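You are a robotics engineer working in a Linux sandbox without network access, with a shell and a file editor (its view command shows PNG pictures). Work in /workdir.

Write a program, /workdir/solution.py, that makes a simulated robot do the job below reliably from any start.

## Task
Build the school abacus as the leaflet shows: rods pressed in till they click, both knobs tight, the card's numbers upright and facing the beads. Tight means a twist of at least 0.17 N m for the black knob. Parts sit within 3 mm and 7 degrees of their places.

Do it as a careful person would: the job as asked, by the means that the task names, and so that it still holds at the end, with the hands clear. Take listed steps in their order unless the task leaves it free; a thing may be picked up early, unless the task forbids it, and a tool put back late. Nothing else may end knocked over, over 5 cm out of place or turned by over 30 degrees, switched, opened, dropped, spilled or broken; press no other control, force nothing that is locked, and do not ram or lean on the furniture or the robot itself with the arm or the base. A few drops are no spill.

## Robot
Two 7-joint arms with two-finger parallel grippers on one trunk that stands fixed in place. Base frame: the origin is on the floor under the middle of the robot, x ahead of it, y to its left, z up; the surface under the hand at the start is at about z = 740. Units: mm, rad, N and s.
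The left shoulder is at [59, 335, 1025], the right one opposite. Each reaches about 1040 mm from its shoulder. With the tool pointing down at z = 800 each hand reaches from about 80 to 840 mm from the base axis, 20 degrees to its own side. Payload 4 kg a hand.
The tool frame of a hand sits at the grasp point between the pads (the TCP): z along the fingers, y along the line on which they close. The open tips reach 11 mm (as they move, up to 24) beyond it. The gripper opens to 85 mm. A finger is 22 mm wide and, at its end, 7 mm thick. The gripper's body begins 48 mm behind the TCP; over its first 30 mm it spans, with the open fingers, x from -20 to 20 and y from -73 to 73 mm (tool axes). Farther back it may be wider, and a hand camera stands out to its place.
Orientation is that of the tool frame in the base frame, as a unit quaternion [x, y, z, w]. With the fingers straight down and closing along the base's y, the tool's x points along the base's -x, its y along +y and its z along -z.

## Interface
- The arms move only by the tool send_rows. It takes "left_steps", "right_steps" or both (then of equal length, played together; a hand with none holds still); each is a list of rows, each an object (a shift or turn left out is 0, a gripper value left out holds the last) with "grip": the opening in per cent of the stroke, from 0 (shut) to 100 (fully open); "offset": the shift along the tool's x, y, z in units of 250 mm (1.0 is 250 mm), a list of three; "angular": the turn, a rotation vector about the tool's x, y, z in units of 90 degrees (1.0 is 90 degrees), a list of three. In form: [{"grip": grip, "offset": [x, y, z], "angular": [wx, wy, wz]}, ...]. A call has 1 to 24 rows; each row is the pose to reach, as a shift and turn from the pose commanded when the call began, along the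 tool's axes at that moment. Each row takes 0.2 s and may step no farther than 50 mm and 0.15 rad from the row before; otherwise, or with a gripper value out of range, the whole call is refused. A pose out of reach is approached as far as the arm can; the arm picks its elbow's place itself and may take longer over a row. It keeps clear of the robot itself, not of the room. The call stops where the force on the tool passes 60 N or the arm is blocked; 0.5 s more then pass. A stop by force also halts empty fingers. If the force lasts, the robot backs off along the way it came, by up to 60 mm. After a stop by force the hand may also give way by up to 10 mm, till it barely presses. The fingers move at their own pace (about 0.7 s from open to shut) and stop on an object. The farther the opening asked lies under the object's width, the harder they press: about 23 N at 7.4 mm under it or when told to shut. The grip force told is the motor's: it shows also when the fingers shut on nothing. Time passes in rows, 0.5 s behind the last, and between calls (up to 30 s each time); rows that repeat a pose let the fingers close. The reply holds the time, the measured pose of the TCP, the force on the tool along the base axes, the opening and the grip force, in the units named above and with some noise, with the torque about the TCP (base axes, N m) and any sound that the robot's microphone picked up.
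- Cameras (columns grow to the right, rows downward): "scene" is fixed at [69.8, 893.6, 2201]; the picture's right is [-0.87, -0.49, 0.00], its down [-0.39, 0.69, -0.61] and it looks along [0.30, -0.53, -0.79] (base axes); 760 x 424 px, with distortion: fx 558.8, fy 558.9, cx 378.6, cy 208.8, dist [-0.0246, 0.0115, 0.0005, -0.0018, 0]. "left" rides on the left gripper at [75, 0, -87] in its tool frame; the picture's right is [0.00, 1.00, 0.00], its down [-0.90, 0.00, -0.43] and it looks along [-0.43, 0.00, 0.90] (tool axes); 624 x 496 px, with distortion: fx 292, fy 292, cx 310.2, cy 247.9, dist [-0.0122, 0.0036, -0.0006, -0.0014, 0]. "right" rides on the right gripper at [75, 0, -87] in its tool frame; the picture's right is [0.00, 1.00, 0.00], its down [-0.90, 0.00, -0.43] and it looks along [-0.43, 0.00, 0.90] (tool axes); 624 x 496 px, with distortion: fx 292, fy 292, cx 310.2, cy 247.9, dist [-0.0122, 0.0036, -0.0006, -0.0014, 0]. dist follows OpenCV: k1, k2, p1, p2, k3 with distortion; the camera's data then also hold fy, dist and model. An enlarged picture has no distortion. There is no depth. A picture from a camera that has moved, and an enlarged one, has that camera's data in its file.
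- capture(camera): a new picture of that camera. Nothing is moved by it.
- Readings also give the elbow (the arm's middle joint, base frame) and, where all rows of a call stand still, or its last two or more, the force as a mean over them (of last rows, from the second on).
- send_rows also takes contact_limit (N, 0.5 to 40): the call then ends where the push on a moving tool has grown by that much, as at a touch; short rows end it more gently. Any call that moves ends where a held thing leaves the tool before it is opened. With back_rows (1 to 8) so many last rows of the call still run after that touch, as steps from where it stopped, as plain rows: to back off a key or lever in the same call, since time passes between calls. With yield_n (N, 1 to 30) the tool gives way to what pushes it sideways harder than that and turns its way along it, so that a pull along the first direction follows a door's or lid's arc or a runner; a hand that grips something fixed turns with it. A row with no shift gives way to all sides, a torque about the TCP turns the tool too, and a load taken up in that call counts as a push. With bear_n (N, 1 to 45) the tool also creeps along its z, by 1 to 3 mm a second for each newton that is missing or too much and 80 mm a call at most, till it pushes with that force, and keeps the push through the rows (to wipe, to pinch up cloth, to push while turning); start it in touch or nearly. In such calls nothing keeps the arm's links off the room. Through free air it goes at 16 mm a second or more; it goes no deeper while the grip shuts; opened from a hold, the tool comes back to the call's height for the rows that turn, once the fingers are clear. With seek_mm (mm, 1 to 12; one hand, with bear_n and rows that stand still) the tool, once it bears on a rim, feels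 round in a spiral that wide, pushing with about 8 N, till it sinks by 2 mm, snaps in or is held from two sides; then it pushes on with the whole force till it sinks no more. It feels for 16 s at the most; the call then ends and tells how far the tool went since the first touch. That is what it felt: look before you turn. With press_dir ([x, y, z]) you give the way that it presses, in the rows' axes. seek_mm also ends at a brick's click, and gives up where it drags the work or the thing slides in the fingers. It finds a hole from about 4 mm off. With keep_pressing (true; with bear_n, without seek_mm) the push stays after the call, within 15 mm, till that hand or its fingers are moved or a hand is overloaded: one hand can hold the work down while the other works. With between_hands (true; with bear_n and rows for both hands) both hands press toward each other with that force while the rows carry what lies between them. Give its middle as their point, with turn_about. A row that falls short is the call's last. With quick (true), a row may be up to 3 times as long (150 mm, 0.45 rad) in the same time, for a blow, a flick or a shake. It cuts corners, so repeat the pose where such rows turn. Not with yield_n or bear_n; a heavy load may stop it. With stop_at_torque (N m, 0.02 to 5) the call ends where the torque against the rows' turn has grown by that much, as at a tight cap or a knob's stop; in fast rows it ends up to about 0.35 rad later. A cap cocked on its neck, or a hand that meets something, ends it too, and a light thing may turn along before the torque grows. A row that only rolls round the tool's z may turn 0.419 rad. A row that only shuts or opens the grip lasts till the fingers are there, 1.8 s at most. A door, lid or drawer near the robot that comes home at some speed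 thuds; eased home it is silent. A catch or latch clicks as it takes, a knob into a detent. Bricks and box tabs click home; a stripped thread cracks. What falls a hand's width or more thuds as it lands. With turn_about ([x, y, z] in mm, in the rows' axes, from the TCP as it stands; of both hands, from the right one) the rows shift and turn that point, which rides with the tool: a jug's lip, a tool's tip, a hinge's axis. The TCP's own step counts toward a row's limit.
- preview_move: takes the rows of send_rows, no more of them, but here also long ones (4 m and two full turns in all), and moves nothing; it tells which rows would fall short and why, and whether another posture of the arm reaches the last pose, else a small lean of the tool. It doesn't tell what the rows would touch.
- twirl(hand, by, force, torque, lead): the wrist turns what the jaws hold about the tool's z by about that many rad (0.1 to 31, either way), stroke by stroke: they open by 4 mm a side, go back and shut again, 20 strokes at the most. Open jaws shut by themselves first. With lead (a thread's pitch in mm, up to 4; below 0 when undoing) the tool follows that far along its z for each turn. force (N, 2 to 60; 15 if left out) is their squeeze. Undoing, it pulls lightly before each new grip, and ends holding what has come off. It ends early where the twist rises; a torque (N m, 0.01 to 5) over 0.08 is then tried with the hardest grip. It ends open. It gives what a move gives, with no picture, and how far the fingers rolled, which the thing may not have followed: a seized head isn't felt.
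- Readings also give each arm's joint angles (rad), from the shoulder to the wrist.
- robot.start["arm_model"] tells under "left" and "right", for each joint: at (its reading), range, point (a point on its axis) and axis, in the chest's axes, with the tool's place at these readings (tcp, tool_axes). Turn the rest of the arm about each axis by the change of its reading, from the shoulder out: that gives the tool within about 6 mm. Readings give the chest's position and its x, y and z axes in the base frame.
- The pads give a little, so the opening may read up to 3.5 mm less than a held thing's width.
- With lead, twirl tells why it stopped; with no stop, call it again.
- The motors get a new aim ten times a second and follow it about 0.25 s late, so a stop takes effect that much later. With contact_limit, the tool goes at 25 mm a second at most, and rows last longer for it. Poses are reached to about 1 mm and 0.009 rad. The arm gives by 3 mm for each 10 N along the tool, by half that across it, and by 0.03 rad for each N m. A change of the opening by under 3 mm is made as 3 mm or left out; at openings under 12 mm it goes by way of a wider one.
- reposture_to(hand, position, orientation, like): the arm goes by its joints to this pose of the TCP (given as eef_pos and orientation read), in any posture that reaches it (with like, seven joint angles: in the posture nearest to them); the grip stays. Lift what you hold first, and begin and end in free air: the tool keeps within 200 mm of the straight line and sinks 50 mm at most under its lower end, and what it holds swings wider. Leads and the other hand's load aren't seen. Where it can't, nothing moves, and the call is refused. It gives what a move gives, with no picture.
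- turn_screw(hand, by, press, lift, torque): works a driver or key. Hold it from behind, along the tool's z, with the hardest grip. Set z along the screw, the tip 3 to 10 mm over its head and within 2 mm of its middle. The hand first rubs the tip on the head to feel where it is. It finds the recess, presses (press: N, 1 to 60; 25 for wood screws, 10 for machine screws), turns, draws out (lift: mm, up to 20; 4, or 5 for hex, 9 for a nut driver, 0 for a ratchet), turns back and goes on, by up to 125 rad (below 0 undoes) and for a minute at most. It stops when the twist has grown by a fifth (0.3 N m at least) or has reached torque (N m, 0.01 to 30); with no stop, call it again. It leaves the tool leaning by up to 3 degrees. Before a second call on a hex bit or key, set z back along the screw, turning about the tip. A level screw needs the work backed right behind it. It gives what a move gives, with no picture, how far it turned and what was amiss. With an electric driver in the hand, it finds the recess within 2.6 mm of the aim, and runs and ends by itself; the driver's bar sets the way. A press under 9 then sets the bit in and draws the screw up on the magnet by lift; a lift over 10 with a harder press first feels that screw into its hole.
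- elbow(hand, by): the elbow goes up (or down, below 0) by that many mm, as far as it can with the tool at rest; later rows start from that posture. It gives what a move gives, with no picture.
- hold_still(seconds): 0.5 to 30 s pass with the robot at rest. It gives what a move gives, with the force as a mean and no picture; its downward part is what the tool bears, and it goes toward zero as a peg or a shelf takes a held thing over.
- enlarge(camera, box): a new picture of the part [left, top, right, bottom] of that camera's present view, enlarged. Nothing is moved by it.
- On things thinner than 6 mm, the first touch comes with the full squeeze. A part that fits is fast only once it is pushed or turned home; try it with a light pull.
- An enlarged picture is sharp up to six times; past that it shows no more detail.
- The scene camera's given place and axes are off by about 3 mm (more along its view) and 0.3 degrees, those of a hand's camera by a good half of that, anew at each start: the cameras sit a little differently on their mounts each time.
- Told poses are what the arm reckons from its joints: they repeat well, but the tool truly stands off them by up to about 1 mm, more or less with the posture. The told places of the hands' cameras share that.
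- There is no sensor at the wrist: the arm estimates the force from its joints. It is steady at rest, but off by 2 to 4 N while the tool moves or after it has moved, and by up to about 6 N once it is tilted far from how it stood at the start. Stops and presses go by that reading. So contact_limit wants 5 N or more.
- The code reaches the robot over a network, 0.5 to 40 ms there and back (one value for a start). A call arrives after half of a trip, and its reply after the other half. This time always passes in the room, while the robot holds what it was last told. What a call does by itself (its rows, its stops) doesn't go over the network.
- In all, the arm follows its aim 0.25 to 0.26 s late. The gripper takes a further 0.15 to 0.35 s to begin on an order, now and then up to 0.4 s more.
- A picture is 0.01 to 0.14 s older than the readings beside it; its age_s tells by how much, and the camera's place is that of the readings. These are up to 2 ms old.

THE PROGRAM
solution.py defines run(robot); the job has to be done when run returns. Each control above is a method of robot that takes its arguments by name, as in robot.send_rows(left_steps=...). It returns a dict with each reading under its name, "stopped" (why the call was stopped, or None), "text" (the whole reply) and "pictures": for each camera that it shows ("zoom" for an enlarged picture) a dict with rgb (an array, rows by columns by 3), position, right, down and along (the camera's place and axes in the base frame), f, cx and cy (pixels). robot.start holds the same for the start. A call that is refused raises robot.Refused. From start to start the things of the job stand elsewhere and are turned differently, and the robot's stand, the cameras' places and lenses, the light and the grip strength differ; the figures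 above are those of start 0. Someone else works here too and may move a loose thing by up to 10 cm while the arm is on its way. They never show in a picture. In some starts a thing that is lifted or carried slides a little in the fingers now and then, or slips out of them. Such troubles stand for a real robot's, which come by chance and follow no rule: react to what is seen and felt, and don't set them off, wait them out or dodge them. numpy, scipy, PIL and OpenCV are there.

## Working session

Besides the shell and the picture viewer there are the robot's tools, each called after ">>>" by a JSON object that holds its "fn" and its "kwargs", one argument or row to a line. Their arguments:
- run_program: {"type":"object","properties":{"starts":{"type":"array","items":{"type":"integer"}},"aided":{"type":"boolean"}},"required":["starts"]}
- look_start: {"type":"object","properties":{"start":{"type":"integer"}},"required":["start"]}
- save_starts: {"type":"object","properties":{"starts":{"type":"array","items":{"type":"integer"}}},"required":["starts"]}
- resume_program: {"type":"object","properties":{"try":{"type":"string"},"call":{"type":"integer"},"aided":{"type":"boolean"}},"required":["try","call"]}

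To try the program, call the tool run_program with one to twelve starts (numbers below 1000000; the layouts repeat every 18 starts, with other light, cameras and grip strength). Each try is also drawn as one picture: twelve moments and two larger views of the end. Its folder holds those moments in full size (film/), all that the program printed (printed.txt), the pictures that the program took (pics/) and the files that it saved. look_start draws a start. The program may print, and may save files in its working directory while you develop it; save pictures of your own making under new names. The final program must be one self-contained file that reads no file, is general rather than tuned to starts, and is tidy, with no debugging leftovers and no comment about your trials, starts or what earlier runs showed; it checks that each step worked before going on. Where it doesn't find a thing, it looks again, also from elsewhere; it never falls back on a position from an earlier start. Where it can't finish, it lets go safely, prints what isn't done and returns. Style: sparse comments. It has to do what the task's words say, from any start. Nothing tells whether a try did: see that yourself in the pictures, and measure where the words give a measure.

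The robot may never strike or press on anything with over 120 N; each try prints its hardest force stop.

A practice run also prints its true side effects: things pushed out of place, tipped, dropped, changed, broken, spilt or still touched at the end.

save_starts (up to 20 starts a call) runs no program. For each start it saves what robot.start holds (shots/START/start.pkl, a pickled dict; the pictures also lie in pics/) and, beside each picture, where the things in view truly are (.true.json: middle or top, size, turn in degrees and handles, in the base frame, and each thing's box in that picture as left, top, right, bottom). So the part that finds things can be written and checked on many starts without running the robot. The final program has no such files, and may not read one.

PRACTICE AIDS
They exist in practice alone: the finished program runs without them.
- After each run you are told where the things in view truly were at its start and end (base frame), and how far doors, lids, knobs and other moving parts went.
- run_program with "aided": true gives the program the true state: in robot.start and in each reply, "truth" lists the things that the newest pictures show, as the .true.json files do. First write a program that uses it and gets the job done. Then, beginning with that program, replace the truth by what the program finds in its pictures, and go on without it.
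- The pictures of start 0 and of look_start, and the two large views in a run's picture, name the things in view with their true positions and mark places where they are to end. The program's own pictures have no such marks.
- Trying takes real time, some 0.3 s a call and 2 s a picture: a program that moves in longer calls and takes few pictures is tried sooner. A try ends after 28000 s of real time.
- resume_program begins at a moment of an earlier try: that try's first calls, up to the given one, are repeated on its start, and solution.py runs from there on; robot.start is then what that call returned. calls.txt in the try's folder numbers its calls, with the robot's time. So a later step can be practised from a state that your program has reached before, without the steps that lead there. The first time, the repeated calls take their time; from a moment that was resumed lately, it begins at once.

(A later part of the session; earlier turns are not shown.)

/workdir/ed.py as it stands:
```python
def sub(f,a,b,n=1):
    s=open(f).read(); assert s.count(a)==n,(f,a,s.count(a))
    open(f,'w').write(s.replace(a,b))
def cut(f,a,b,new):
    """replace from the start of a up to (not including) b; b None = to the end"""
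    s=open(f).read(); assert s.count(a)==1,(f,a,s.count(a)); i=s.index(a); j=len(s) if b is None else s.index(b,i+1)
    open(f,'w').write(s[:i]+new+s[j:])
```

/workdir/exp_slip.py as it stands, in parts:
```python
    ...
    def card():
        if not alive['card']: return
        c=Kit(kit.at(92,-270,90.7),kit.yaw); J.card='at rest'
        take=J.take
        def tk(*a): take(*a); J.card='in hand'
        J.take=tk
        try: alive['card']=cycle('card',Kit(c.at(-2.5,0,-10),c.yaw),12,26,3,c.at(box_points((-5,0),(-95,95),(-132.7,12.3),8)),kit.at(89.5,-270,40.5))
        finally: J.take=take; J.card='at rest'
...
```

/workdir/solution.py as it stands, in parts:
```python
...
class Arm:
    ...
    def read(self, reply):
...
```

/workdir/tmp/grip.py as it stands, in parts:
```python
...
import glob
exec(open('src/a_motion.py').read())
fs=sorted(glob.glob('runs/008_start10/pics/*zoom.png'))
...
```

```bash
cd /workdir && mkdir -p old/v26 && cp src/*.py old/v26/ && sed -n 60,190p src/b_vision.py && cat src/b_vision2.py && sed -n 1,72p src/b_vision3.py && sed -n 112,130p src/b_vision3.py
```

```text
    def project(self, points):
        points = np.asarray(points, float)
        c = (points - self.eye) @ self.axes.T
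        x, y = np.moveaxis(c[..., :2] / np.maximum(c[..., 2:], 1.0), -1, 0)
        k1, k2, p1, p2, k3 = self.dist
        r2 = np.minimum(x * x + y * y, 3.0)
        scale = 1 + r2 * (k1 + r2 * (k2 + r2 * k3))
        x, y = (x * scale + 2 * p1 * x * y + p2 * (r2 + 2 * x * x),
                y * scale + p1 * (r2 + 2 * y * y) + 2 * p2 * x * y)
        return np.stack([self.K[0, 0] * x + self.K[0, 2], self.K[1, 1] * y + self.K[1, 2]], axis=-1)

    def sights(self, pixels):
        flat = cv2.undistortPoints(np.asarray(pixels, float).reshape(-1, 1, 2), self.K, self.dist)[:, 0]
        return unit(np.column_stack([flat, np.ones(len(flat))])).reshape(np.shape(pixels)[:-1] + (3,))

    def rays(self, pixels):
        return self.sights(pixels) @ self.axes

    def on_level(self, pixels, z):
        rays = self.rays(pixels)
        return self.eye + rays * (z - self.eye[2]) / np.minimum(rays[..., 2:], -0.02)

    def shows(self, points, margin=2):
        x, y = np.moveaxis(self.project(points), -1, 0)
        return (x > margin) & (x < self.width - 1 - margin) & (y > margin) & (y < self.height - 1 - margin)

    def sample(self, image, points):
        pixels = self.project(points).astype(np.float32)
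        rows = pixels.reshape(-1, pixels.shape[-2], 2)
        values = cv2.remap(image, rows[..., 0], rows[..., 1], cv2.INTER_LINEAR, borderMode=cv2.BORDER_REPLICATE)
        return values.reshape(pixels.shape[:-1] + image.shape[2:])

    def hue(self, colour):
        """Positive where the picture has one of the kit's four colours."""
        r, g, b = np.moveaxis(self.rgb, 2, 0)
        if colour == "red":
            share = (r - np.maximum(g, b)) / (r + 0.04)
        elif colour == "yellow":
            share = np.minimum((np.minimum(r, g) - b) / (g + 0.04), 0.56 + 2 * (g - 0.62 * r) / (r + 0.04))
            share = np.minimum(share, 0.56 + 2 * (r - 0.9 * g) / (g + 0.04))
        elif colour == "green":
            share = (g - np.maximum(r, b)) / (g + 0.06)
        else:
            share = (b - np.maximum(r, g)) / (b + 0.06)
        return share - HUE_LEVEL[colour]


def white_of(picture):
    """The colour of the table: the brighter part of what lies in front of the hand."""
    rgb = cv2.blur(picture["rgb"], (5, 5))[:285:3, ::3].reshape(-1, 3).astype(float) + 1
    cast = np.median(rgb / rgb.mean(axis=1, keepdims=True), axis=0)
    level = (rgb / cast).min(axis=1)
    bright = level > np.percentile(level, 85)
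    return np.median(rgb[bright], axis=0)


def disc(radius):
    return cv2.getStructuringElement(cv2.MORPH_ELLIPSE, (2 * radius + 1,) * 2)


def blobs(mask, least=12):
    contours, _ = cv2.findContours(mask.astype(np.uint8), cv2.RETR_EXTERNAL, cv2.CHAIN_APPROX_NONE)
    return [c[:, 0].astype(float) for c in contours if cv2.contourArea(c) >= least]


def patches(view, colour, z):
    """Middle, area and convexity of each patch of that colour, as if it lay on the level z."""
    found = []
    for contour in blobs(view.hue(colour) > 0):
        if contour.min() < 1 or (contour.max(axis=0) > vec(view.width, view.height) - 2).any():
            continue
        middle = contour.mean(axis=0)
        outline = view.on_level(contour + 0.5 * unit(contour - middle + 1e-6), z)[:, :2].astype(np.float32)
        m = cv2.moments(outline)
        if m["m00"] > 1:
            hull = cv2.contourArea(cv2.convexHull(outline))
            found.append((vec(m["m10"] / m["m00"], m["m01"] / m["m00"], z), m["m00"], m["m00"] / hull))
    return found


def find_kit(view):
    """The kit's rough place, from the four colour labels on the base."""
    seen = {c: [p for p, area, _ in patches(view, c, BASE_TOP) if 0.4 < area / LABEL_AREA < 1.5] for c in COLUMNS}
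    best, best_error = None, 12.0
    for first, last in (("red", "blue"), ("red", "green"), ("yellow", "blue")):
        for a in seen[first]:
            for b in seen[last]:
                yaw = math.atan2(b[0] - a[0], a[1] - b[1])
                kit = Kit(np.zeros(3), yaw)
                kit = Kit((a + b) / 2 - kit.at(LABEL_U, (COLUMNS[first] + COLUMNS[last]) / 2, 0), yaw)
                error = sum(min([8.0] + [np.linalg.norm(p - kit.at(LABEL_U, v, 0)) for p in seen[c]])
                            for c, v in COLUMNS.items())
                if error < best_error and abs(yaw) < 60 * DEG:
                    best, best_error = kit, error
    return best


def top_view(view, kit, step):
    """A grid over the table, and which of its points show clear of the fingers."""
    grid = kit.at(np.stack(np.meshgrid(np.arange(-240, FAR, step), np.arange(-640, 640, step), [TRAY_W + 2],
                                       indexing="ij"), axis=-1)[:, :, 0])
    sights = (grid - view.eye) @ view.axes.T
    return grid, view.shows(grid) & (sights[..., 1] < CLEAR_OF_FINGERS * sights[..., 2])


def spot_things(view, kit):
    """Kind and rough middle of each bead and knob in a wide picture."""
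    grid, shown = top_view(view, kit, 2)
    bright = np.where(shown, view.sample(view.rgb.max(axis=2), grid), 0).astype(np.float32)
    near, far = (cv2.morphologyEx(bright, cv2.MORPH_CLOSE, disc(radius)) for radius in (3, 11))
    masks = {colour: view.sample(view.hue(colour), grid) > 0 for colour in COLUMNS}
    masks["knob"] = (near < 0.58 * far) & (near < 0.5) & (view.sample(np.ptp(view.rgb, axis=2), grid) < 0.06)
    whole = cv2.erode(shown.astype(np.uint8), disc(6))
    found = []
    for kind, mask in masks.items():
        mask = cv2.morphologyEx((mask & shown).astype(np.uint8), cv2.MORPH_CLOSE, disc(3))
        depth = 2 * cv2.distanceTransform(mask, cv2.DIST_L2, 5)
        smooth = cv2.GaussianBlur(depth, (0, 0), 1.5)
        # A bead on its edge shows as a narrow strip.
        while smooth.max() > (5 if kind == "knob" else 3):
            cell = np.unravel_index(smooth.argmax(), smooth.shape)
            u = kit.local(grid[cell])[0]
            if (5 if u < 240 else 7.5) < depth[cell] < 21 and whole[cell] and (u < 205 or smooth[cell] > 5):
                found.append(Thing(kind, grid[cell], None))
            cv2.circle(smooth, (int(cell[1]), int(cell[0])), 10, 0, -1)
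    return found


def shape_of(kind):
    return KNOB if kind == "knob" else BEAD


def alike(thing, other, within):
    return thing.kind == other.kind and np.linalg.norm((thing.p - other.p)[:2]) < within


def extent(kind, along):
    """How far a part reaches from its middle in a direction; along is that direction's share along its axis."""
    shape, along = shape_of(kind), np.minimum(np.abs(along), 1.0)
    return np.max([r * np.sqrt(1 - along ** 2) + h * along for r, h in shape.corners], axis=0) + shape.rounding


def square_to(direction):
    return np.linalg.svd(direction[None])[2][1:]


def nearest_blob(view, kind, near):
    """Where the line of sight to the part that shows nearest to a point meets that point's level."""
    plane = square_to(near - view.eye)
    steps = np.arange(-40, 40, 0.5)
    grid = near + steps[:, None, None] * plane[0] + steps[:, None] * plane[1]
    if kind == "knob":
        grey = view.sample(view.grey, grid)
        mask = (grey < 0.6 * np.percentile(grey, 60)) & (view.sample(np.ptp(view.rgb, axis=2), grid) < 0.09)
    else:
        mask = view.sample(view.hue(kind), grid) > 0
    cover = cv2.filter2D((mask & view.shows(grid)).astype(np.float32), -1, disc(26) / disc(26).sum())
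    cell = np.unravel_index((cover - np.linalg.norm(grid - near, axis=2) / 120).argmax(), cover.shape)
    return view.on_level(view.project(grid[cell]), near[2]) if cover[cell] > 0.3 else None


def edge_images(view, kind):
    """One image that rises across the part's outline, and one that shows the ring on its face."""
    shade = np.log(view.grey + 0.15)
    if kind == "knob":
        return shade, shade
    # A bead's glossy rim mirrors the table and keeps only a faint tint.
    tint = cv2.blur(view.hue(kind), (3, 3)) + HUE_LEVEL[kind]
    return -0.5 * np.clip(tint / (2 * TINT[kind]), 0, 1), shade


def match(view, images, kind, p, axis, blur):
    """For each guess of a part's middle and axis: how well its outline and its ring lie on edges."""
    shape = shape_of(kind)
    plane = square_to(p.mean(axis=0) - view.eye)
    normal = circle(32)[:, :2] @ plane
    along = axis @ normal.T
    across = unit(normal - along[..., None] * axis[:, None] + 1e-9)
    corners = np.array(shape.corners)
    corner = corners[(np.stack([np.sqrt(np.abs(1 - along ** 2)), np.abs(along)], axis=-1) @ corners.T).argmax(axis=-1)]
    rim = (p[:, None] + corner[..., :1] * across + shape.rounding * normal
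           + corner[..., 1:] * np.sign(along)[..., None] * axis[:, None])
    rise = view.sample(images[0], rim + blur * normal) - view.sample(images[0], rim - blur * normal)
    radius, height = shape.ring
    face = p + height * np.sign((axis * (view.eye - p)).sum(axis=1, keepdims=True)) * axis
    first = unit(np.cross(axis, plane[0] + 0.01 * plane[1]))
    spokes = circle(24)[:, :2] @ np.stack([first, np.cross(axis, first)], axis=1)
    outer, inner = (view.sample(images[1], face[:, None] + (radius + way) * spokes) for way in (blur, -blur))
    ring = np.minimum(np.abs(outer - inner), 0.25).mean(axis=1)
    return np.clip(rise, -0.2, 0.5).mean(axis=1) + (1.0 if kind == "knob" else 0.6) * ring


def bore_shade(view, p, axis):
    """How dark a knob's face is in the middle against the ring round it; 1 if the face is turned away."""
    if axis @ unit(view.eye - p) < 0.3:
        return 1.0
    plane = square_to(axis)
    face = p + 9 * axis + np.concatenate([[[0, 0]], 1.2 * circle(6)[:, :2]])[:, None] @ plane
    middle = view.sample(view.grey, face + 1.2 * circle(12)[:, :2] @ plane).mean(axis=1)
    ring = np.median(view.sample(view.grey, face + 6 * circle(24)[:, :2] @ plane), axis=1)
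    return float(((middle + 0.01) / (ring + 0.01)).min())


def fit_thing(kind, views, near, relief):
    """A bead or knob at rest near a point, from views of several sides; None unless its shape fits."""
    middles = [nearest_blob(view, kind, near) for view in views]
    if any(middle is None for middle in middles):
        return None
    begin = np.mean(middles, axis=0)
    floors = relief.floors(begin) or [relief.kit.origin[2] + TRAY_W]
    images = [edge_images(view, kind) for view in views]
    rng, fits = np.random.default_rng(0), []
    for floor, axis in product(floors, [UP, UP, *unit(circle(6) + UP), *circle(8)[:4]]):
        best, spread = np.tile(np.concatenate([begin[:2], [0], axis]), (15, 1)), vec(2.5, 2.5, 0.6, 0.25, 0.25, 0.25)
        for blur in (2.0, 1.5, 1.1, 0.8, 0.6, 0.5, 0.5, 0.5):
            x = np.concatenate([best, best.repeat(9, axis=0) + spread * rng.standard_normal((135, 6))])
            axes = unit(x[:, 3:])
            p = np.column_stack([x[:, :2], floor + extent(kind, axes[:, 2]) + x[:, 2]])
            score = np.mean([match(*seen, kind, p, axes, blur) for seen in zip(views, images)], axis=0)
            order = np.argsort(0.008 * x[:, 2] ** 2 - score)
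            best, spread = x[order[:15]], 0.7 * spread
        fits.append((score[order[0]] - 0.008 * best[0, 2] ** 2, p[order[0]], axes[order[0]], floor))
    score, p, axis, floor = max(fits, key=lambda fit: fit[0] + 0.02 * (abs(fit[2][2]) > LEVEL))
    if score < 0.2:
        return None
    axis = axis * np.sign(axis[2])
    if kind == "knob":
        above, below = (min(bore_shade(view, p, way) for view in views) for way in (axis, -axis))
        axis = -axis if above < min(below, 0.55) else axis
    if abs(axis[2]) > LEVEL:
        p, axis = vec(p[0], p[1], floor + extent(kind, 1.0)), UP * np.sign(axis[2])
    return Thing(kind, p, axis)


def ring_marks(radius, count=24):
    """Points of a level outline about the origin, and their outward normals."""
    return radius * circle(count), circle(count)


def box_marks(deep, wide, count=8):
    shares = np.linspace(-0.75, 0.75, count)
    points = [(side * deep / 2, s * wide / 2, 0) for side in (-1, 1) for s in shares]
    points += [(s * deep / 2, side * wide / 2, 0) for side in (-1, 1) for s in shares]
    return np.array(points), np.repeat([(-1.0, 0, 0), (1, 0, 0), (0, -1, 0), (0, 1, 0)], count, axis=0)


def settle(view, image, place, marks, span):
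    """Shift a level outline by up to span till the image rises most across it; its middle and the median rise."""
    points, normals = (part @ place.axes.T for part in marks)
    middle, step = place.origin, max(span / 6, 0.3)
    grid = np.array([(a, b, 0) for a in range(-6, 7) for b in range(-6, 7)], float)
    while step > 0.03:
        guesses = middle + step * grid
        reach = max(0.45, step) * normals
        rise = (view.sample(image, guesses[:, None] + points + reach)
                - view.sample(image, guesses[:, None] + points - reach))
        best = np.tanh(2 * rise).mean(axis=1).argmax()
        middle, step = guesses[best], step / 3
    whole = view.shows(middle + points, 3).all()
    return middle, float(np.percentile(rise[best], 25)) if whole else 0.0


def row_place(found, yaw):
    """The frame in which points that were found lie at their places along its v; yaw is kept if one is alone."""
    along, points = (np.array(part) for part in zip(*found))
    if len(found) > 1:
        way = (along - along.mean()) @ (points - points.mean(axis=0))
        yaw = math.atan2(-way[0], way[1])
    return Kit(points.mean(axis=0) - along.mean() * heading(yaw + 90 * DEG), yaw)


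def find_labels(view, kit, span=5.0):
    """The place along the base and the middle of each label that shows whole."""
    found = []
    for colour, v in COLUMNS.items():
        image = -np.clip(view.hue(colour), -0.25, 0.25)
        middle, quality = settle(view, image, Kit(kit.at(LABEL_U, v, LABEL_W), kit.yaw), box_marks(12, 26), span)
        if quality > 0.12:
            found.append((v, middle))
    return found


def fit_eye(views, kit):
    """How the camera truly sits on its mount, from views of the labels from several sides."""
    sights = [[(vec(LABEL_U, v, LABEL_W), unit(view.axes @ (p - view.eye))) for v, p in find_labels(view, kit)]
              for view in views]
    if sum(len(s) >= 2 for s in sights) < 3:
        return None

    def misfit(x):
        turn = Rotation.from_rotvec(x[:3]).as_matrix()
        place = Kit(vec(x[6], x[7], BASE_TOP + x[8]), x[9])
        errors = [x[:3] / (0.15 * DEG), x[3:6] / (1.5, 1.5, 2.5), x[8:9] / 0.6, x[10:] / 0.2]
        for k, view in enumerate(views):
            eye = view.picture["position"] + x[3:6] @ view.told + x[10 + 3 * k:13 + 3 * k]
            errors += [np.cross(turn @ view.told @ (place.at(label) - eye), sight) / 0.08 for label, sight in sights[k]]
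        return np.concatenate(errors)

    guess = np.concatenate([np.zeros(6), kit.origin[:2], [0, kit.yaw], np.zeros(3 * len(views))])
    x = least_squares(misfit, guess, loss="soft_l1", f_scale=2.0, x_scale="jac").x
    return Rotation.from_rotvec(x[:3]).as_matrix(), x[3:6], Kit(vec(x[6], x[7], BASE_TOP + x[8]), x[9])


def find_card(view, near):
    return next((k for k, share in enumerate(shares) if share < 0.4), len(shares))


def find_holder(view, kit):
    r, _, b = np.moveaxis(view.rgb, 2, 0)
    bare = -2 * np.clip((r - b) / (r + 0.1), 0, 0.3)
    middle, quality = settle(view, bare, Kit(kit.at(HOLDER), kit.yaw), box_marks(31, 170, 14), 6.0)
    return Kit(middle, kit.yaw) if quality > 0.15 else None


def find_rail(view, near):
    """The middle of the rail's top and its turn, from its holes."""
    shade = np.log(view.grey + 0.15)
    holes = [(v, *settle(view, shade, Kit(near.at(0, v, 0), near.yaw), ring_marks(4.1), 6.0)) for v in RAIL_HOLES]
    found = [(v, p) for v, p, quality in holes if quality > 0.2]
    return row_place(found, near.yaw) if len(found) >= 4 else None
```

```bash
cd /workdir && cat src/*.py > solution.py && awk 'length>120{print FILENAME": "FNR}' solution.py; python - <<'E'
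import ast,re,collections
src=open('solution.py').read(); t=ast.parse(src)
defs=set()
for n in ast.walk(t):
    if isinstance(n,(ast.FunctionDef,ast.ClassDef)): defs.add(n.name)
for n in t.body:
    if isinstance(n,ast.Assign):
        for x in ast.walk(n.targets[0]):
            if isinstance(x,ast.Name): defs.add(x.id)
    if isinstance(n,(ast.Import,ast.ImportFrom)):
        for a in n.names: defs.add(a.asname or a.name)
words=collections.Counter(re.findall(r'\w+',src))
print('unused',[d for d in defs if words[d]<2])
for f in ast.walk(t):
    if isinstance(f,ast.FunctionDef):
        st={x.id for x in ast.walk(f) if isinstance(x,ast.Name) and isinstance(x.ctx,ast.Store)}|{a.arg for a in f.args.args}
        ld={x.id for x in ast.walk(f) if isinstance(x,ast.Name) and isinstance(x.ctx,ast.Load)}
        u=st-ld-{'_','self'}
        if u: print(f.name,u)
print(len(src.splitlines()), sum(l.strip().startswith('#') for l in src.splitlines()), re.findall(r'open\(|pickle|truth|\.save|imwrite',src))
E
grep -n "#" solution.py; head -3 solution.py; python --version
```

```text
unused []
1765 26 []
15:# Robot
20:# yaw: the bearing of the camera's side of the tool; lean > 0 tips the fingers toward that side.
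116:        # The last joint tells which way round the wrist is wound.
241:# The kit, in its own frame: origin in the middle of the row of holes on the base's top,
242:# u toward the card's slot, v toward the red rod, w up.
261:# A round part: radius and height of its corners and their rounding; radius and height of a ring on its face.
267:# axis: the way that its top faces; None until it has been seen from close by.
417:        # A bead on its edge shows as a narrow strip.
465:    # A bead's glossy rim mirrors the table and keeps only a faint tint.
722:    # The shine lies over the rod's middle.
761:        # Behind the tray stands the leaflet, leaning back.
994:        # Close to the trunk the hand stays farther out, or the elbow would swing over the shoulder.
1076:                # The card's edge and the standing rods shine, too.
1084:# hold: where the part lies in the tool's frame; gap: the opening with which the fingers come.
1086:# above: the pose at which the part meets the rim of its seat; sink: how far the hand goes down from there.
1090:# The tilts (degrees) at which a part rests, from how far off it falls there, and what work is then left.
1092:# How far a long part may slide down in the fingers before it leaves them.
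1224:                    # The tips come down on the floor, so as to reach under the rod's middle.
1286:# load: points on the part, in the tool's frame; home: where it came from, and socket: how deep it stood in there.
1381:        # The part may have slid in the fingers, so the rim's height is felt for beside the seat.
1545:        # The way leads behind the post, not over the narrow gap in front of the base.
1594:            # The arm gives like a spring.
1604:        # Seen from the back, the label behind the stack would pass for one more bead.
1656:            # The stud enters so little that the rim's height always has to be felt.
1706:            # A card that slopes rests with one end on the slot's end.
1719:        # The card leans in its stand, and comes upright in the grip.
import math
from collections import namedtuple
from functools import lru_cache
Python 3.13.15
```

```bash
cd /workdir && python - <<'E'
from ed import *
sub('src/a_motion.py','import math\nfrom collections','"""Builds the school abacus in the leaflet\'s order: rods, beads, top rail, knobs, number card."""\nimport math\nfrom collections')
E
cp src/*.py old/v26/ && cat src/*.py > solution.py && python -c "import ast;ast.parse(open('solution.py').read())" && md5sum solution.py
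```

```text
a7b13a483d8c691cd974882dce62d091  solution.py
```

>>> {"fn": "run_program", "kwargs": {
  "starts": [132,133,134,135,136,137,138,139,140,141,142,143]
}}

```text
start 132: the program ran to its end; ended at 1512 s after 603 calls; force stops 0; side effects: none; picture: runs/033_start132/film.png
truly, at the start (base frame, mm): red bead middle [606.0, 497.0, 759.0], turned 81.0 degrees; red bead middle [771.0, 492.0, 747.0], turned -155.0 degrees; red bead middle [527.0, 558.0, 747.0], turned 63.0 degrees; yellow bead middle [448.0, 466.0, 747.0], turned 68.0 degrees; yellow bead middle [733.0, 117.0, 759.0], turned -175.0 degrees; green bead middle [768.0, 363.0, 747.0], turned -169.0 degrees; green bead middle [708.0, 481.0, 759.0], turned 11.0 degrees; green bead middle [737.0, 216.0, 759.0], turned -162.0 degrees; green bead middle [458.0, 367.0, 753.0], turned -77.0 degrees; blue bead middle [459.0, 326.0, 752.0], turned -40.0 degrees; blue bead middle [654.0, 374.0, 759.0], turned 96.0 degrees; top rail middle [510.0, 140.0, 765.0], turned -90.0 degrees; number card middle [693.0, -130.0, 814.0], turned -90.0 degrees; steel rod middle [517.0, -61.0, 798.0], turned -90.0 degrees; steel rod middle [517.0, -107.0, 798.0], turned -90.0 degrees; steel rod middle [517.0, -154.0, 798.0], turned -90.0 degrees
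truly, at the end (base frame, mm): red bead middle [601.0, 212.0, 795.0], turned 43.0 degrees; red bead middle [601.0, 212.0, 809.0], turned 163.0 degrees; red bead middle [601.0, 212.0, 781.0], turned 51.0 degrees; yellow bead middle [601.0, 164.0, 781.0], turned 21.0 degrees; yellow bead middle [601.0, 163.0, 795.0], turned 124.0 degrees; green bead middle [601.0, 116.0, 809.0], turned 154.0 degrees; green bead middle [601.0, 116.0, 781.0], turned 3.0 degrees; green bead middle [601.0, 116.0, 795.0], turned -163.0 degrees; green bead middle [601.0, 116.0, 823.0], turned 55.0 degrees; blue bead middle [601.0, 68.0, 795.0], turned 130.0 degrees; blue bead middle [601.0, 68.0, 781.0], turned 100.0 degrees; top rail middle [601.0, 139.0, 850.0], turned -90.0 degrees; number card middle [636.0, 139.0, 822.0], turned -90.0 degrees; steel rod middle [602.0, 212.0, 806.0], turned -75.0 degrees; steel rod middle [602.0, 164.0, 806.0], turned -75.0 degrees; steel rod middle [602.0, 116.0, 806.0], turned -75.0 degrees
threading red bead 1: the part has slipped out of the fingers
threading red bead 1: the part is no longer where it was
threading green bead 4: the grip missed
threading green bead 4: the part has turned in the fingers

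start 133: the program ran to its end; ended at 1206 s after 428 calls; force stops 0; side effects: none; picture: runs/033_start133/film.png
truly, at the start (base frame, mm): red bead middle [590.0, 489.0, 747.0], turned -120.0 degrees; red bead middle [766.0, 309.0, 747.0], turned 118.0 degrees; red bead middle [452.0, 258.0, 747.0], turned 110.0 degrees; yellow bead middle [634.0, 331.0, 759.0], turned 12.0 degrees; yellow bead middle [664.0, 483.0, 753.0], turned 12.0 degrees; green bead middle [805.0, 395.0, 747.0], turned 142.0 degrees; green bead middle [662.0, 280.0, 759.0], turned -31.0 degrees; green bead middle [506.0, 395.0, 759.0], turned 113.0 degrees; green bead middle [450.0, 457.0, 747.0], turned -21.0 degrees; blue bead middle [731.0, 49.0, 759.0], turned 98.0 degrees; blue bead middle [687.0, 369.0, 759.0], turned 159.0 degrees; top rail middle [510.0, 90.0, 765.0], turned -90.0 degrees; number card middle [693.0, -180.0, 814.0], turned -90.0 degrees; steel rod middle [517.0, -111.0, 798.0], turned -90.0 degrees; steel rod middle [517.0, -157.0, 798.0], turned -90.0 degrees; steel rod middle [517.0, -204.0, 798.0], turned -90.0 degrees
truly, at the end (base frame, mm): red bead middle [601.0, 162.0, 781.0], turned -114.0 degrees; red bead middle [602.0, 162.0, 809.0], turned 17.0 degrees; red bead middle [602.0, 162.0, 795.0], turned 63.0 degrees; yellow bead middle [601.0, 114.0, 781.0], turned 4.0 degrees; yellow bead middle [601.0, 113.0, 795.0], turned -80.0 degrees; green bead middle [602.0, 66.0, 823.0], turned 144.0 degrees; green bead middle [602.0, 66.0, 781.0], turned -45.0 degrees; green bead middle [601.0, 66.0, 795.0], turned 112.0 degrees; green bead middle [602.0, 66.0, 809.0], turned -49.0 degrees; blue bead middle [601.0, 18.0,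 795.0], turned 79.0 degrees; blue bead middle [602.0, 18.0, 781.0], turned 164.0 degrees; top rail middle [602.0, 90.0, 850.0], turned -89.0 degrees; number card middle [637.0, 90.0, 822.0], turned -90.0 degrees; steel rod middle [601.0, 162.0, 806.0], turned -60.0 degrees; steel rod middle [601.0, 114.0, 806.0], turned -121.0 degrees; steel rod middle [602.0, 66.0, 806.0], turned -90.0 degrees

start 134: the program ran to its end; ended at 1187 s after 429 calls; force stops 0; side effects: none; picture: runs/033_start134/film.png
truly, at the start (base frame, mm): red bead middle [403.0, 22.0, 747.0], turned 143.0 degrees; red bead middle [726.0, 124.0, 747.0], turned 30.0 degrees; red bead middle [492.0, 338.0, 747.0], turned 62.0 degrees; yellow bead middle [518.0, 288.0, 759.0], turned -149.0 degrees; yellow bead middle [439.0, 208.0, 759.0], turned -14.0 degrees; green bead middle [738.0, 218.0, 747.0], turned -133.0 degrees; green bead middle [436.0, 357.0, 747.0], turned 53.0 degrees; green bead middle [648.0, 292.0, 759.0], turned -101.0 degrees; green bead middle [587.0, 355.0, 747.0], turned -111.0 degrees; blue bead middle [409.0, 290.0, 752.0], turned 107.0 degrees; blue bead middle [643.0, 134.0, 759.0], turned -57.0 degrees; top rail middle [460.0, -60.0, 765.0], turned -90.0 degrees; number card middle [643.0, -330.0, 814.0], turned -90.0 degrees; steel rod middle [467.0, -261.0, 798.0], turned -90.0 degrees; steel rod middle [467.0, -307.0, 798.0], turned -90.0 degrees; steel rod middle [467.0, -354.0, 798.0], turned -90.0 degrees
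truly, at the end (base frame, mm): red bead middle [552.0, 12.0, 781.0], turned -153.0 degrees; red bead middle [552.0, 12.0, 809.0], turned 70.0 degrees; red bead middle [552.0, 12.0, 795.0], turned 68.0 degrees; yellow bead middle [552.0, -35.0, 781.0], turned -140.0 degrees; yellow bead middle [552.0, -36.0, 795.0], turned -42.0 degrees; green bead middle [553.0, -84.0, 823.0], turned -102.0 degrees; green bead middle [552.0, -84.0, 795.0], turned 54.0 degrees; green bead middle [553.0, -83.0, 809.0], turned -104.0 degrees; green bead middle [553.0, -84.0, 781.0], turned -111.0 degrees; blue bead middle [552.0, -131.0, 795.0], turned 81.0 degrees; blue bead middle [552.0, -131.0, 781.0], turned -55.0 degrees; top rail middle [553.0, -59.0, 850.0], turned -90.0 degrees; number card middle [587.0, -59.0, 822.0], turned -90.0 degrees; steel rod middle [552.0, 13.0, 806.0], turned -100.0 degrees; steel rod middle [552.0, -35.0, 806.0], turned -90.0 degrees; steel rod middle [552.0, -83.0, 806.0], turned -95.0 degrees

start 135: the program ran to its end; ended at 1288 s after 468 calls; force stops 0; side effects: none; picture: runs/033_start135/film.png
truly, at the start (base frame, mm): red bead middle [672.0, 79.0, 759.0], turned 95.0 degrees; red bead middle [665.0, 145.0, 759.0], turned -90.0 degrees; red bead middle [548.0, 333.0, 753.0], turned -4.0 degrees; yellow bead middle [675.0, 8.0, 759.0], turned 32.0 degrees; yellow bead middle [611.0, 365.0, 747.0], turned -2.0 degrees; green bead middle [715.0, 251.0, 747.0], turned 136.0 degrees; green bead middle [402.0, 260.0, 747.0], turned -52.0 degrees; green bead middle [412.0, 91.0, 753.0], turned 143.0 degrees; green bead middle [620.0, 118.0, 759.0], turned 6.0 degrees; blue bead middle [620.0, 218.0, 759.0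], turned 64.0 degrees; blue bead middle [433.0, 318.0, 759.0], turned 158.0 degrees; top rail middle [460.0, -60.0, 765.0], turned -90.0 degrees; number card middle [643.0, -330.0, 814.0], turned -90.0 degrees; steel rod middle [467.0, -261.0, 798.0], turned -90.0 degrees; steel rod middle [467.0, -307.0, 798.0], turned -90.0 degrees; steel rod middle [467.0, -354.0, 798.0], turned -90.0 degrees
truly, at the end (base frame, mm): red bead middle [552.0, 11.0, 795.0], turned 91.0 degrees; red bead middle [552.0, 11.0, 781.0], turned -104.0 degrees; red bead middle [552.0, 11.0, 809.0], turned 23.0 degrees; yellow bead middle [552.0, -37.0, 795.0], turned 27.0 degrees; yellow bead middle [552.0, -37.0, 781.0], turned -1.0 degrees; green bead middle [552.0, -85.0, 809.0], turned 169.0 degrees; green bead middle [552.0, -85.0, 795.0], turned -96.0 degrees; green bead middle [552.0, -85.0, 823.0], turned 115.0 degrees; green bead middle [552.0, -84.0, 781.0], turned 8.0 degrees; blue bead middle [552.0, -133.0, 795.0], turned 66.0 degrees; blue bead middle [552.0, -132.0, 781.0], turned 161.0 degrees; top rail middle [552.0, -61.0, 850.0], turned -90.0 degrees; number card middle [588.0, -60.0, 822.0], turned -90.0 degrees; steel rod middle [553.0, 12.0, 806.0], turned -90.0 degrees; steel rod middle [552.0, -36.0, 806.0], turned -90.0 degrees; steel rod middle [552.0, -84.0, 806.0], turned -90.0 degrees

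start 136: the program ran to its end; ended at 1327 s after 475 calls; force stops 0; side effects: none; picture: runs/033_start136/film.png
truly, at the start (base frame, mm): red bead middle [614.0, 495.0, 747.0], turned -177.0 degrees; red bead middle [732.0, 265.0, 747.0], turned 8.0 degrees; red bead middle [494.0, 377.0, 759.0], turned 148.0 degrees; yellow bead middle [513.0, 259.0, 759.0], turned -147.0 degrees; yellow bead middle [713.0, 71.0, 753.0], turned 85.0 degrees; green bead middle [722.0, 443.0, 747.0], turned 74.0 degrees; green bead middle [508.0, 468.0, 759.0], turned -25.0 degrees; green bead middle [408.0, 146.0, 752.0], turned 109.0 degrees; green bead middle [460.0, 498.0, 747.0], turned -171.0 degrees; blue bead middle [593.0, 449.0, 759.0], turned -79.0 degrees; blue bead middle [697.0, 155.0, 759.0], turned -63.0 degrees; top rail middle [460.0, 90.0, 765.0], turned -90.0 degrees; number card middle [643.0, -180.0, 814.0], turned -90.0 degrees; steel rod middle [466.0, -111.0, 798.0], turned -90.0 degrees; steel rod middle [466.0, -157.0, 798.0], turned -90.0 degrees; steel rod middle [466.0, -204.0, 798.0], turned -90.0 degrees
truly, at the end (base frame, mm): red bead middle [552.0, 162.0, 795.0], turned -176.0 degrees; red bead middle [552.0, 163.0, 809.0], turned 72.0 degrees; red bead middle [552.0, 162.0, 781.0], turned 156.0 degrees; yellow bead middle [552.0, 115.0, 781.0], turned -146.0 degrees; yellow bead middle [552.0, 114.0, 795.0], turned -145.0 degrees; green bead middle [552.0, 67.0, 809.0], turned 5.0 degrees; green bead middle [551.0, 67.0, 823.0], turned -25.0 degrees; green bead middle [551.0, 66.0, 795.0], turned 6.0 degrees; green bead middle [551.0, 67.0, 781.0], turned -170.0 degrees; blue bead middle [551.0, 19.0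, 781.0], turned -61.0 degrees; blue bead middle [551.0, 19.0, 795.0], turned -68.0 degrees; top rail middle [552.0, 90.0, 850.0], turned -90.0 degrees; number card middle [587.0, 92.0, 822.0], turned -90.0 degrees; steel rod middle [551.0, 163.0, 806.0], turned -90.0 degrees; steel rod middle [551.0, 115.0, 806.0], turned -90.0 degrees; steel rod middle [551.0, 67.0, 806.0], turned -90.0 degrees

start 137: the program ran to its end; ended at 1284 s after 476 calls; force stops 0; side effects: none; picture: runs/033_start137/film.png
truly, at the start (base frame, mm): red bead middle [716.0, 107.0, 759.0], turned 83.0 degrees; red bead middle [729.0, 390.0, 759.0], turned 166.0 degrees; red bead middle [449.0, 220.0, 747.0], turned -1.0 degrees; yellow bead middle [749.0, 58.0, 759.0], turned -168.0 degrees; yellow bead middle [457.0, 328.0, 753.0], turned -84.0 degrees; green bead middle [793.0, 353.0, 747.0], turned 54.0 degrees; green bead middle [595.0, 298.0, 759.0], turned 66.0 degrees; green bead middle [716.0, 186.0, 759.0], turned -158.0 degrees; green bead middle [484.0, 441.0, 747.0], turned -108.0 degrees; blue bead middle [531.0, 352.0, 759.0], turned -6.0 degrees; blue bead middle [442.0, 122.0, 747.0], turned 94.0 degrees; top rail middle [510.0, 40.0, 765.0], turned -90.0 degrees; number card middle [693.0, -230.0, 814.0], turned -90.0 degrees; steel rod middle [517.0, -161.0, 798.0], turned -90.0 degrees; steel rod middle [517.0, -207.0, 798.0], turned -90.0 degrees; steel rod middle [517.0, -254.0, 798.0], turned -90.0 degrees
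truly, at the end (base frame, mm): red bead middle [602.0, 112.0, 809.0], turned 92.0 degrees; red bead middle [602.0, 112.0, 795.0], turned 169.0 degrees; red bead middle [602.0, 112.0, 781.0], turned -56.0 degrees; yellow bead middle [602.0, 63.0, 795.0], turned 165.0 degrees; yellow bead middle [602.0, 64.0, 781.0], turned 92.0 degrees; green bead middle [602.0, 16.0, 809.0], turned -24.0 degrees; green bead middle [602.0, 16.0, 781.0], turned 65.0 degrees; green bead middle [602.0, 16.0, 823.0], turned -166.0 degrees; green bead middle [602.0, 16.0, 795.0], turned -115.0 degrees; blue bead middle [602.0, -32.0, 781.0], turned -4.0 degrees; blue bead middle [602.0, -32.0, 795.0], turned 66.0 degrees; top rail middle [602.0, 40.0, 850.0], turned -90.0 degrees; number card middle [639.0, 40.0, 822.0], turned -90.0 degrees; steel rod middle [602.0, 112.0, 806.0], turned -135.0 degrees; steel rod middle [602.0, 64.0, 806.0], turned -90.0 degrees; steel rod middle [602.0, 16.0, 806.0], turned -90.0 degrees

start 138: the program ran to its end; ended at 1237 s after 459 calls; force stops 0; side effects: none; picture: runs/033_start138/film.png
truly, at the start (base frame, mm): red bead middle [707.0, 263.0, 759.0], turned 39.0 degrees; red bead middle [720.0, 323.0, 759.0], turned -132.0 degrees; red bead middle [589.0, 348.0, 759.0], turned 121.0 degrees; yellow bead middle [520.0, 254.0, 759.0], turned 76.0 degrees; yellow bead middle [668.0, 357.0, 759.0], turned -46.0 degrees; green bead middle [772.0, 349.0, 747.0], turned 83.0 degrees; green bead middle [497.0, 498.0, 747.0], turned 124.0 degrees; green bead middle [599.0, 402.0, 759.0], turned 57.0 degrees; green bead middle [458.0, 275.0, 752.0], turned 4.0 degrees; blue bead middle [703.0, 160.0, 759.0],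 turned -109.0 degrees; blue bead middle [621.0, 504.0, 747.0], turned -46.0 degrees; top rail middle [510.0, 90.0, 765.0], turned -90.0 degrees; number card middle [693.0, -180.0, 814.0], turned -90.0 degrees; steel rod middle [516.0, -111.0, 798.0], turned -90.0 degrees; steel rod middle [516.0, -157.0, 798.0], turned -90.0 degrees; steel rod middle [516.0, -204.0, 798.0], turned -90.0 degrees
truly, at the end (base frame, mm): red bead middle [603.0, 163.0, 781.0], turned 46.0 degrees; red bead middle [603.0, 163.0, 795.0], turned -105.0 degrees; red bead middle [603.0, 163.0, 809.0], turned 151.0 degrees; yellow bead middle [603.0, 115.0, 781.0], turned 81.0 degrees; yellow bead middle [603.0, 115.0, 795.0], turned -65.0 degrees; green bead middle [601.0, 67.0, 823.0], turned 91.0 degrees; green bead middle [602.0, 67.0, 795.0], turned 137.0 degrees; green bead middle [602.0, 67.0, 781.0], turned 63.0 degrees; green bead middle [602.0, 67.0, 809.0], turned -78.0 degrees; blue bead middle [602.0, 19.0, 795.0], turned -111.0 degrees; blue bead middle [602.0, 19.0, 781.0], turned -51.0 degrees; top rail middle [602.0, 91.0, 850.0], turned -90.0 degrees; number card middle [637.0, 91.0, 822.0], turned -90.0 degrees; steel rod middle [602.0, 163.0, 806.0], turned -60.0 degrees; steel rod middle [602.0, 115.0, 806.0], turned -135.0 degrees; steel rod middle [602.0, 67.0, 806.0], turned -91.0 degrees

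start 139: the program ran to its end; ended at 1258 s after 449 calls; force stops 0; side effects: none; picture: runs/033_start139/film.png
truly, at the start (base frame, mm): red bead middle [429.0, 269.0, 759.0], turned 130.0 degrees; red bead middle [674.0, 313.0, 759.0], turned 104.0 degrees; red bead middle [499.0, 244.0, 759.0], turned 95.0 degrees; yellow bead middle [428.0, 363.0, 759.0], turned -178.0 degrees; yellow bead middle [632.0, 148.0, 759.0], turned -100.0 degrees; green bead middle [756.0, 255.0, 747.0], turned 127.0 degrees; green bead middle [443.0, 215.0, 759.0], turned 45.0 degrees; green bead middle [626.0, 364.0, 759.0], turned 59.0 degrees; green bead middle [715.0, 6.0, 753.0], turned -67.0 degrees; blue bead middle [411.0, 92.0, 753.0], turned -135.0 degrees; blue bead middle [540.0, 409.0, 747.0], turned -169.0 degrees; top rail middle [460.0, -10.0, 765.0], turned -90.0 degrees; number card middle [643.0, -280.0, 814.0], turned -90.0 degrees; steel rod middle [467.0, -211.0, 798.0], turned -90.0 degrees; steel rod middle [467.0, -257.0, 798.0], turned -90.0 degrees; steel rod middle [467.0, -304.0, 798.0], turned -90.0 degrees
truly, at the end (base frame, mm): red bead middle [551.0, 62.0, 795.0], turned 134.0 degrees; red bead middle [552.0, 62.0, 809.0], turned 107.0 degrees; red bead middle [552.0, 61.0, 781.0], turned 92.0 degrees; yellow bead middle [551.0, 14.0, 795.0], turned -172.0 degrees; yellow bead middle [551.0, 14.0, 781.0], turned -98.0 degrees; green bead middle [551.0, -34.0, 809.0], turned 63.0 degrees; green bead middle [552.0, -34.0, 795.0], turned 44.0 degrees; green bead middle [551.0, -34.0, 781.0], turned 52.0 degrees; green bead middle [551.0, -34.0, 823.0], turned 103.0 degrees; blue bead middle [552.0, -83.0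, 795.0], turned -158.0 degrees; blue bead middle [551.0, -83.0, 781.0], turned -162.0 degrees; top rail middle [552.0, -10.0, 850.0], turned -90.0 degrees; number card middle [587.0, -10.0, 822.0], turned -90.0 degrees; steel rod middle [552.0, 62.0, 806.0], turned -100.0 degrees; steel rod middle [552.0, 14.0, 806.0], turned -90.0 degrees; steel rod middle [552.0, -34.0, 806.0], turned -90.0 degrees

start 140: the program ran to its end; ended at 1213 s after 436 calls; force stops 0; side effects: none; picture: runs/033_start140/film.png
truly, at the start (base frame, mm): red bead middle [741.0, 300.0, 759.0], turned -54.0 degrees; red bead middle [839.0, 382.0, 747.0], turned 44.0 degrees; red bead middle [535.0, 367.0, 759.0], turned 88.0 degrees; yellow bead middle [504.0, 92.0, 753.0], turned 101.0 degrees; yellow bead middle [641.0, 450.0, 759.0], turned -92.0 degrees; green bead middle [772.0, 404.0, 759.0], turned -93.0 degrees; green bead middle [808.0, 162.0, 753.0], turned -76.0 degrees; green bead middle [733.0, 227.0, 759.0], turned -53.0 degrees; green bead middle [814.0, 216.0, 747.0], turned 151.0 degrees; blue bead middle [777.0, 105.0, 759.0], turned -118.0 degrees; blue bead middle [560.0, 469.0, 759.0], turned 108.0 degrees; top rail middle [560.0, 90.0, 765.0], turned -90.0 degrees; number card middle [743.0, -180.0, 814.0], turned -90.0 degrees; steel rod middle [567.0, -111.0, 798.0], turned -90.0 degrees; steel rod middle [567.0, -157.0, 798.0], turned -90.0 degrees; steel rod middle [567.0, -204.0, 798.0], turned -90.0 degrees
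truly, at the end (base frame, mm): red bead middle [651.0, 161.0, 795.0], turned -52.0 degrees; red bead middle [651.0, 162.0, 809.0], turned -43.0 degrees; red bead middle [651.0, 161.0, 781.0], turned 100.0 degrees; yellow bead middle [651.0, 113.0, 795.0], turned -7.0 degrees; yellow bead middle [651.0, 114.0, 781.0], turned -86.0 degrees; green bead middle [652.0, 66.0, 795.0], turned -108.0 degrees; green bead middle [651.0, 66.0, 823.0], turned -140.0 degrees; green bead middle [651.0, 66.0, 781.0], turned -73.0 degrees; green bead middle [651.0, 66.0, 809.0], turned 98.0 degrees; blue bead middle [651.0, 18.0, 781.0], turned -177.0 degrees; blue bead middle [651.0, 18.0, 795.0], turned 115.0 degrees; top rail middle [652.0, 90.0, 850.0], turned -90.0 degrees; number card middle [686.0, 90.0, 822.0], turned -90.0 degrees; steel rod middle [651.0, 162.0, 806.0], turned -135.0 degrees; steel rod middle [651.0, 114.0, 806.0], turned -120.0 degrees; steel rod middle [651.0, 66.0, 806.0], turned -150.0 degrees

start 141: the program ran to its end; ended at 1145 s after 409 calls; force stops 0; side effects: none; picture: runs/033_start141/film.png
truly, at the start (base frame, mm): red bead middle [549.0, 511.0, 747.0], turned 131.0 degrees; red bead middle [770.0, 259.0, 759.0], turned -141.0 degrees; red bead middle [649.0, 458.0, 759.0], turned 97.0 degrees; yellow bead middle [796.0, 72.0, 759.0], turned -148.0 degrees; yellow bead middle [608.0, 286.0, 759.0], turned 27.0 degrees; green bead middle [783.0, 337.0, 759.0], turned 96.0 degrees; green bead middle [635.0, 381.0, 759.0], turned 81.0 degrees; green bead middle [507.0, 297.0, 751.0], turned 55.0 degrees; green bead middle [712.0, 366.0, 759.0], turned -56.0 degrees; blue bead middle [760.0, 119.0,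 759.0], turned -89.0 degrees; blue bead middle [719.0, 442.0, 759.0], turned -132.0 degrees; top rail middle [560.0, 90.0, 765.0], turned -90.0 degrees; number card middle [743.0, -180.0, 814.0], turned -90.0 degrees; steel rod middle [566.0, -111.0, 798.0], turned -90.0 degrees; steel rod middle [566.0, -157.0, 798.0], turned -90.0 degrees; steel rod middle [566.0, -204.0, 798.0], turned -90.0 degrees
truly, at the end (base frame, mm): red bead middle [653.0, 162.0, 795.0], turned 131.0 degrees; red bead middle [653.0, 162.0, 809.0], turned -174.0 degrees; red bead middle [653.0, 162.0, 781.0], turned 99.0 degrees; yellow bead middle [653.0, 114.0, 795.0], turned 140.0 degrees; yellow bead middle [653.0, 114.0, 781.0], turned -18.0 degrees; green bead middle [653.0, 66.0, 823.0], turned 94.0 degrees; green bead middle [653.0, 66.0, 781.0], turned 83.0 degrees; green bead middle [653.0, 66.0, 809.0], turned 71.0 degrees; green bead middle [653.0, 66.0, 795.0], turned -26.0 degrees; blue bead middle [652.0, 18.0, 795.0], turned -128.0 degrees; blue bead middle [652.0, 18.0, 781.0], turned -129.0 degrees; top rail middle [653.0, 91.0, 850.0], turned -90.0 degrees; number card middle [687.0, 90.0, 822.0], turned -90.0 degrees; steel rod middle [653.0, 162.0, 806.0], turned -135.0 degrees; steel rod middle [652.0, 114.0, 806.0], turned -120.0 degrees; steel rod middle [652.0, 66.0, 806.0], turned -151.0 degrees

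start 142: the program ran to its end; ended at 1191 s after 426 calls; force stops 0; side effects: none; picture: runs/033_start142/film.png
truly, at the start (base frame, mm): red bead middle [819.0, -42.0, 747.0], turned 4.0 degrees; red bead middle [827.0, 262.0, 747.0], turned 91.0 degrees; red bead middle [506.0, -47.0, 747.0], turned -169.0 degrees; yellow bead middle [583.0, 349.0, 747.0], turned 98.0 degrees; yellow bead middle [522.0, 353.0, 747.0], turned 135.0 degrees; green bead middle [781.0, 125.0, 759.0], turned -40.0 degrees; green bead middle [750.0, 45.0, 759.0], turned 121.0 degrees; green bead middle [579.0, 295.0, 759.0], turned -115.0 degrees; green bead middle [506.0, 225.0, 747.0], turned -94.0 degrees; blue bead middle [634.0, 114.0, 759.0], turned 8.0 degrees; blue bead middle [730.0, 132.0, 759.0], turned -158.0 degrees; top rail middle [560.0, -60.0, 765.0], turned -90.0 degrees; number card middle [743.0, -330.0, 814.0], turned -90.0 degrees; steel rod middle [567.0, -261.0, 798.0], turned -90.0 degrees; steel rod middle [567.0, -307.0, 798.0], turned -90.0 degrees; steel rod middle [567.0, -354.0, 798.0], turned -90.0 degrees
truly, at the end (base frame, mm): red bead middle [652.0, 12.0, 809.0], turned 84.0 degrees; red bead middle [652.0, 13.0, 795.0], turned 19.0 degrees; red bead middle [652.0, 13.0, 781.0], turned -121.0 degrees; yellow bead middle [652.0, -36.0, 795.0], turned 130.0 degrees; yellow bead middle [652.0, -35.0, 781.0], turned 166.0 degrees; green bead middle [651.0, -84.0, 809.0], turned -70.0 degrees; green bead middle [651.0, -83.0, 795.0], turned 91.0 degrees; green bead middle [651.0, -83.0, 781.0], turned -87.0 degrees; green bead middle [652.0, -84.0, 823.0], turned -124.0 degrees; blue bead middle [651.0, -131.0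, 795.0], turned 12.0 degrees; blue bead middle [651.0, -131.0, 781.0], turned -177.0 degrees; top rail middle [651.0, -58.0, 850.0], turned -90.0 degrees; number card middle [687.0, -59.0, 822.0], turned -90.0 degrees; steel rod middle [652.0, 13.0, 806.0], turned -120.0 degrees; steel rod middle [652.0, -35.0, 806.0], turned -105.0 degrees; steel rod middle [652.0, -83.0, 806.0], turned -90.0 degrees

start 143: the program ran to its end; ended at 1198 s after 460 calls; force stops 0; side effects: none; picture: runs/033_start143/film.png
truly, at the start (base frame, mm): red bead middle [548.0, 292.0, 759.0], turned 142.0 degrees; red bead middle [635.0, 391.0, 747.0], turned -158.0 degrees; red bead middle [549.0, 241.0, 759.0], turned -53.0 degrees; yellow bead middle [374.0, 251.0, 759.0], turned 159.0 degrees; yellow bead middle [673.0, 72.0, 747.0], turned -66.0 degrees; green bead middle [698.0, 237.0, 747.0], turned 134.0 degrees; green bead middle [351.0, 388.0, 747.0], turned 176.0 degrees; green bead middle [444.0, 264.0, 759.0], turned -18.0 degrees; green bead middle [441.0, 397.0, 747.0], turned -76.0 degrees; blue bead middle [552.0, 174.0, 759.0], turned 12.0 degrees; blue bead middle [568.0, 341.0, 759.0], turned 73.0 degrees; top rail middle [410.0, -10.0, 765.0], turned -90.0 degrees; number card middle [593.0, -280.0, 814.0], turned -90.0 degrees; steel rod middle [416.0, -211.0, 798.0], turned -90.0 degrees; steel rod middle [416.0, -257.0, 798.0], turned -90.0 degrees; steel rod middle [416.0, -304.0, 798.0], turned -90.0 degrees
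truly, at the end (base frame, mm): red bead middle [503.0, 63.0, 781.0], turned 139.0 degrees; red bead middle [502.0, 63.0, 809.0], turned -161.0 degrees; red bead middle [502.0, 63.0, 795.0], turned -54.0 degrees; yellow bead middle [503.0, 15.0, 781.0], turned 162.0 degrees; yellow bead middle [502.0, 15.0, 795.0], turned -29.0 degrees; green bead middle [502.0, -33.0, 823.0], turned 164.0 degrees; green bead middle [502.0, -33.0, 809.0], turned 172.0 degrees; green bead middle [502.0, -33.0, 781.0], turned -21.0 degrees; green bead middle [502.0, -33.0, 795.0], turned -73.0 degrees; blue bead middle [501.0, -81.0, 795.0], turned 9.0 degrees; blue bead middle [502.0, -82.0, 781.0], turned 67.0 degrees; top rail middle [502.0, -9.0, 850.0], turned -90.0 degrees; number card middle [537.0, -10.0, 822.0], turned -90.0 degrees; steel rod middle [502.0, 63.0, 806.0], turned -91.0 degrees; steel rod middle [502.0, 15.0, 806.0], turned -90.0 degrees; steel rod middle [502.0, -33.0, 806.0], turned -90.0 degrees
```

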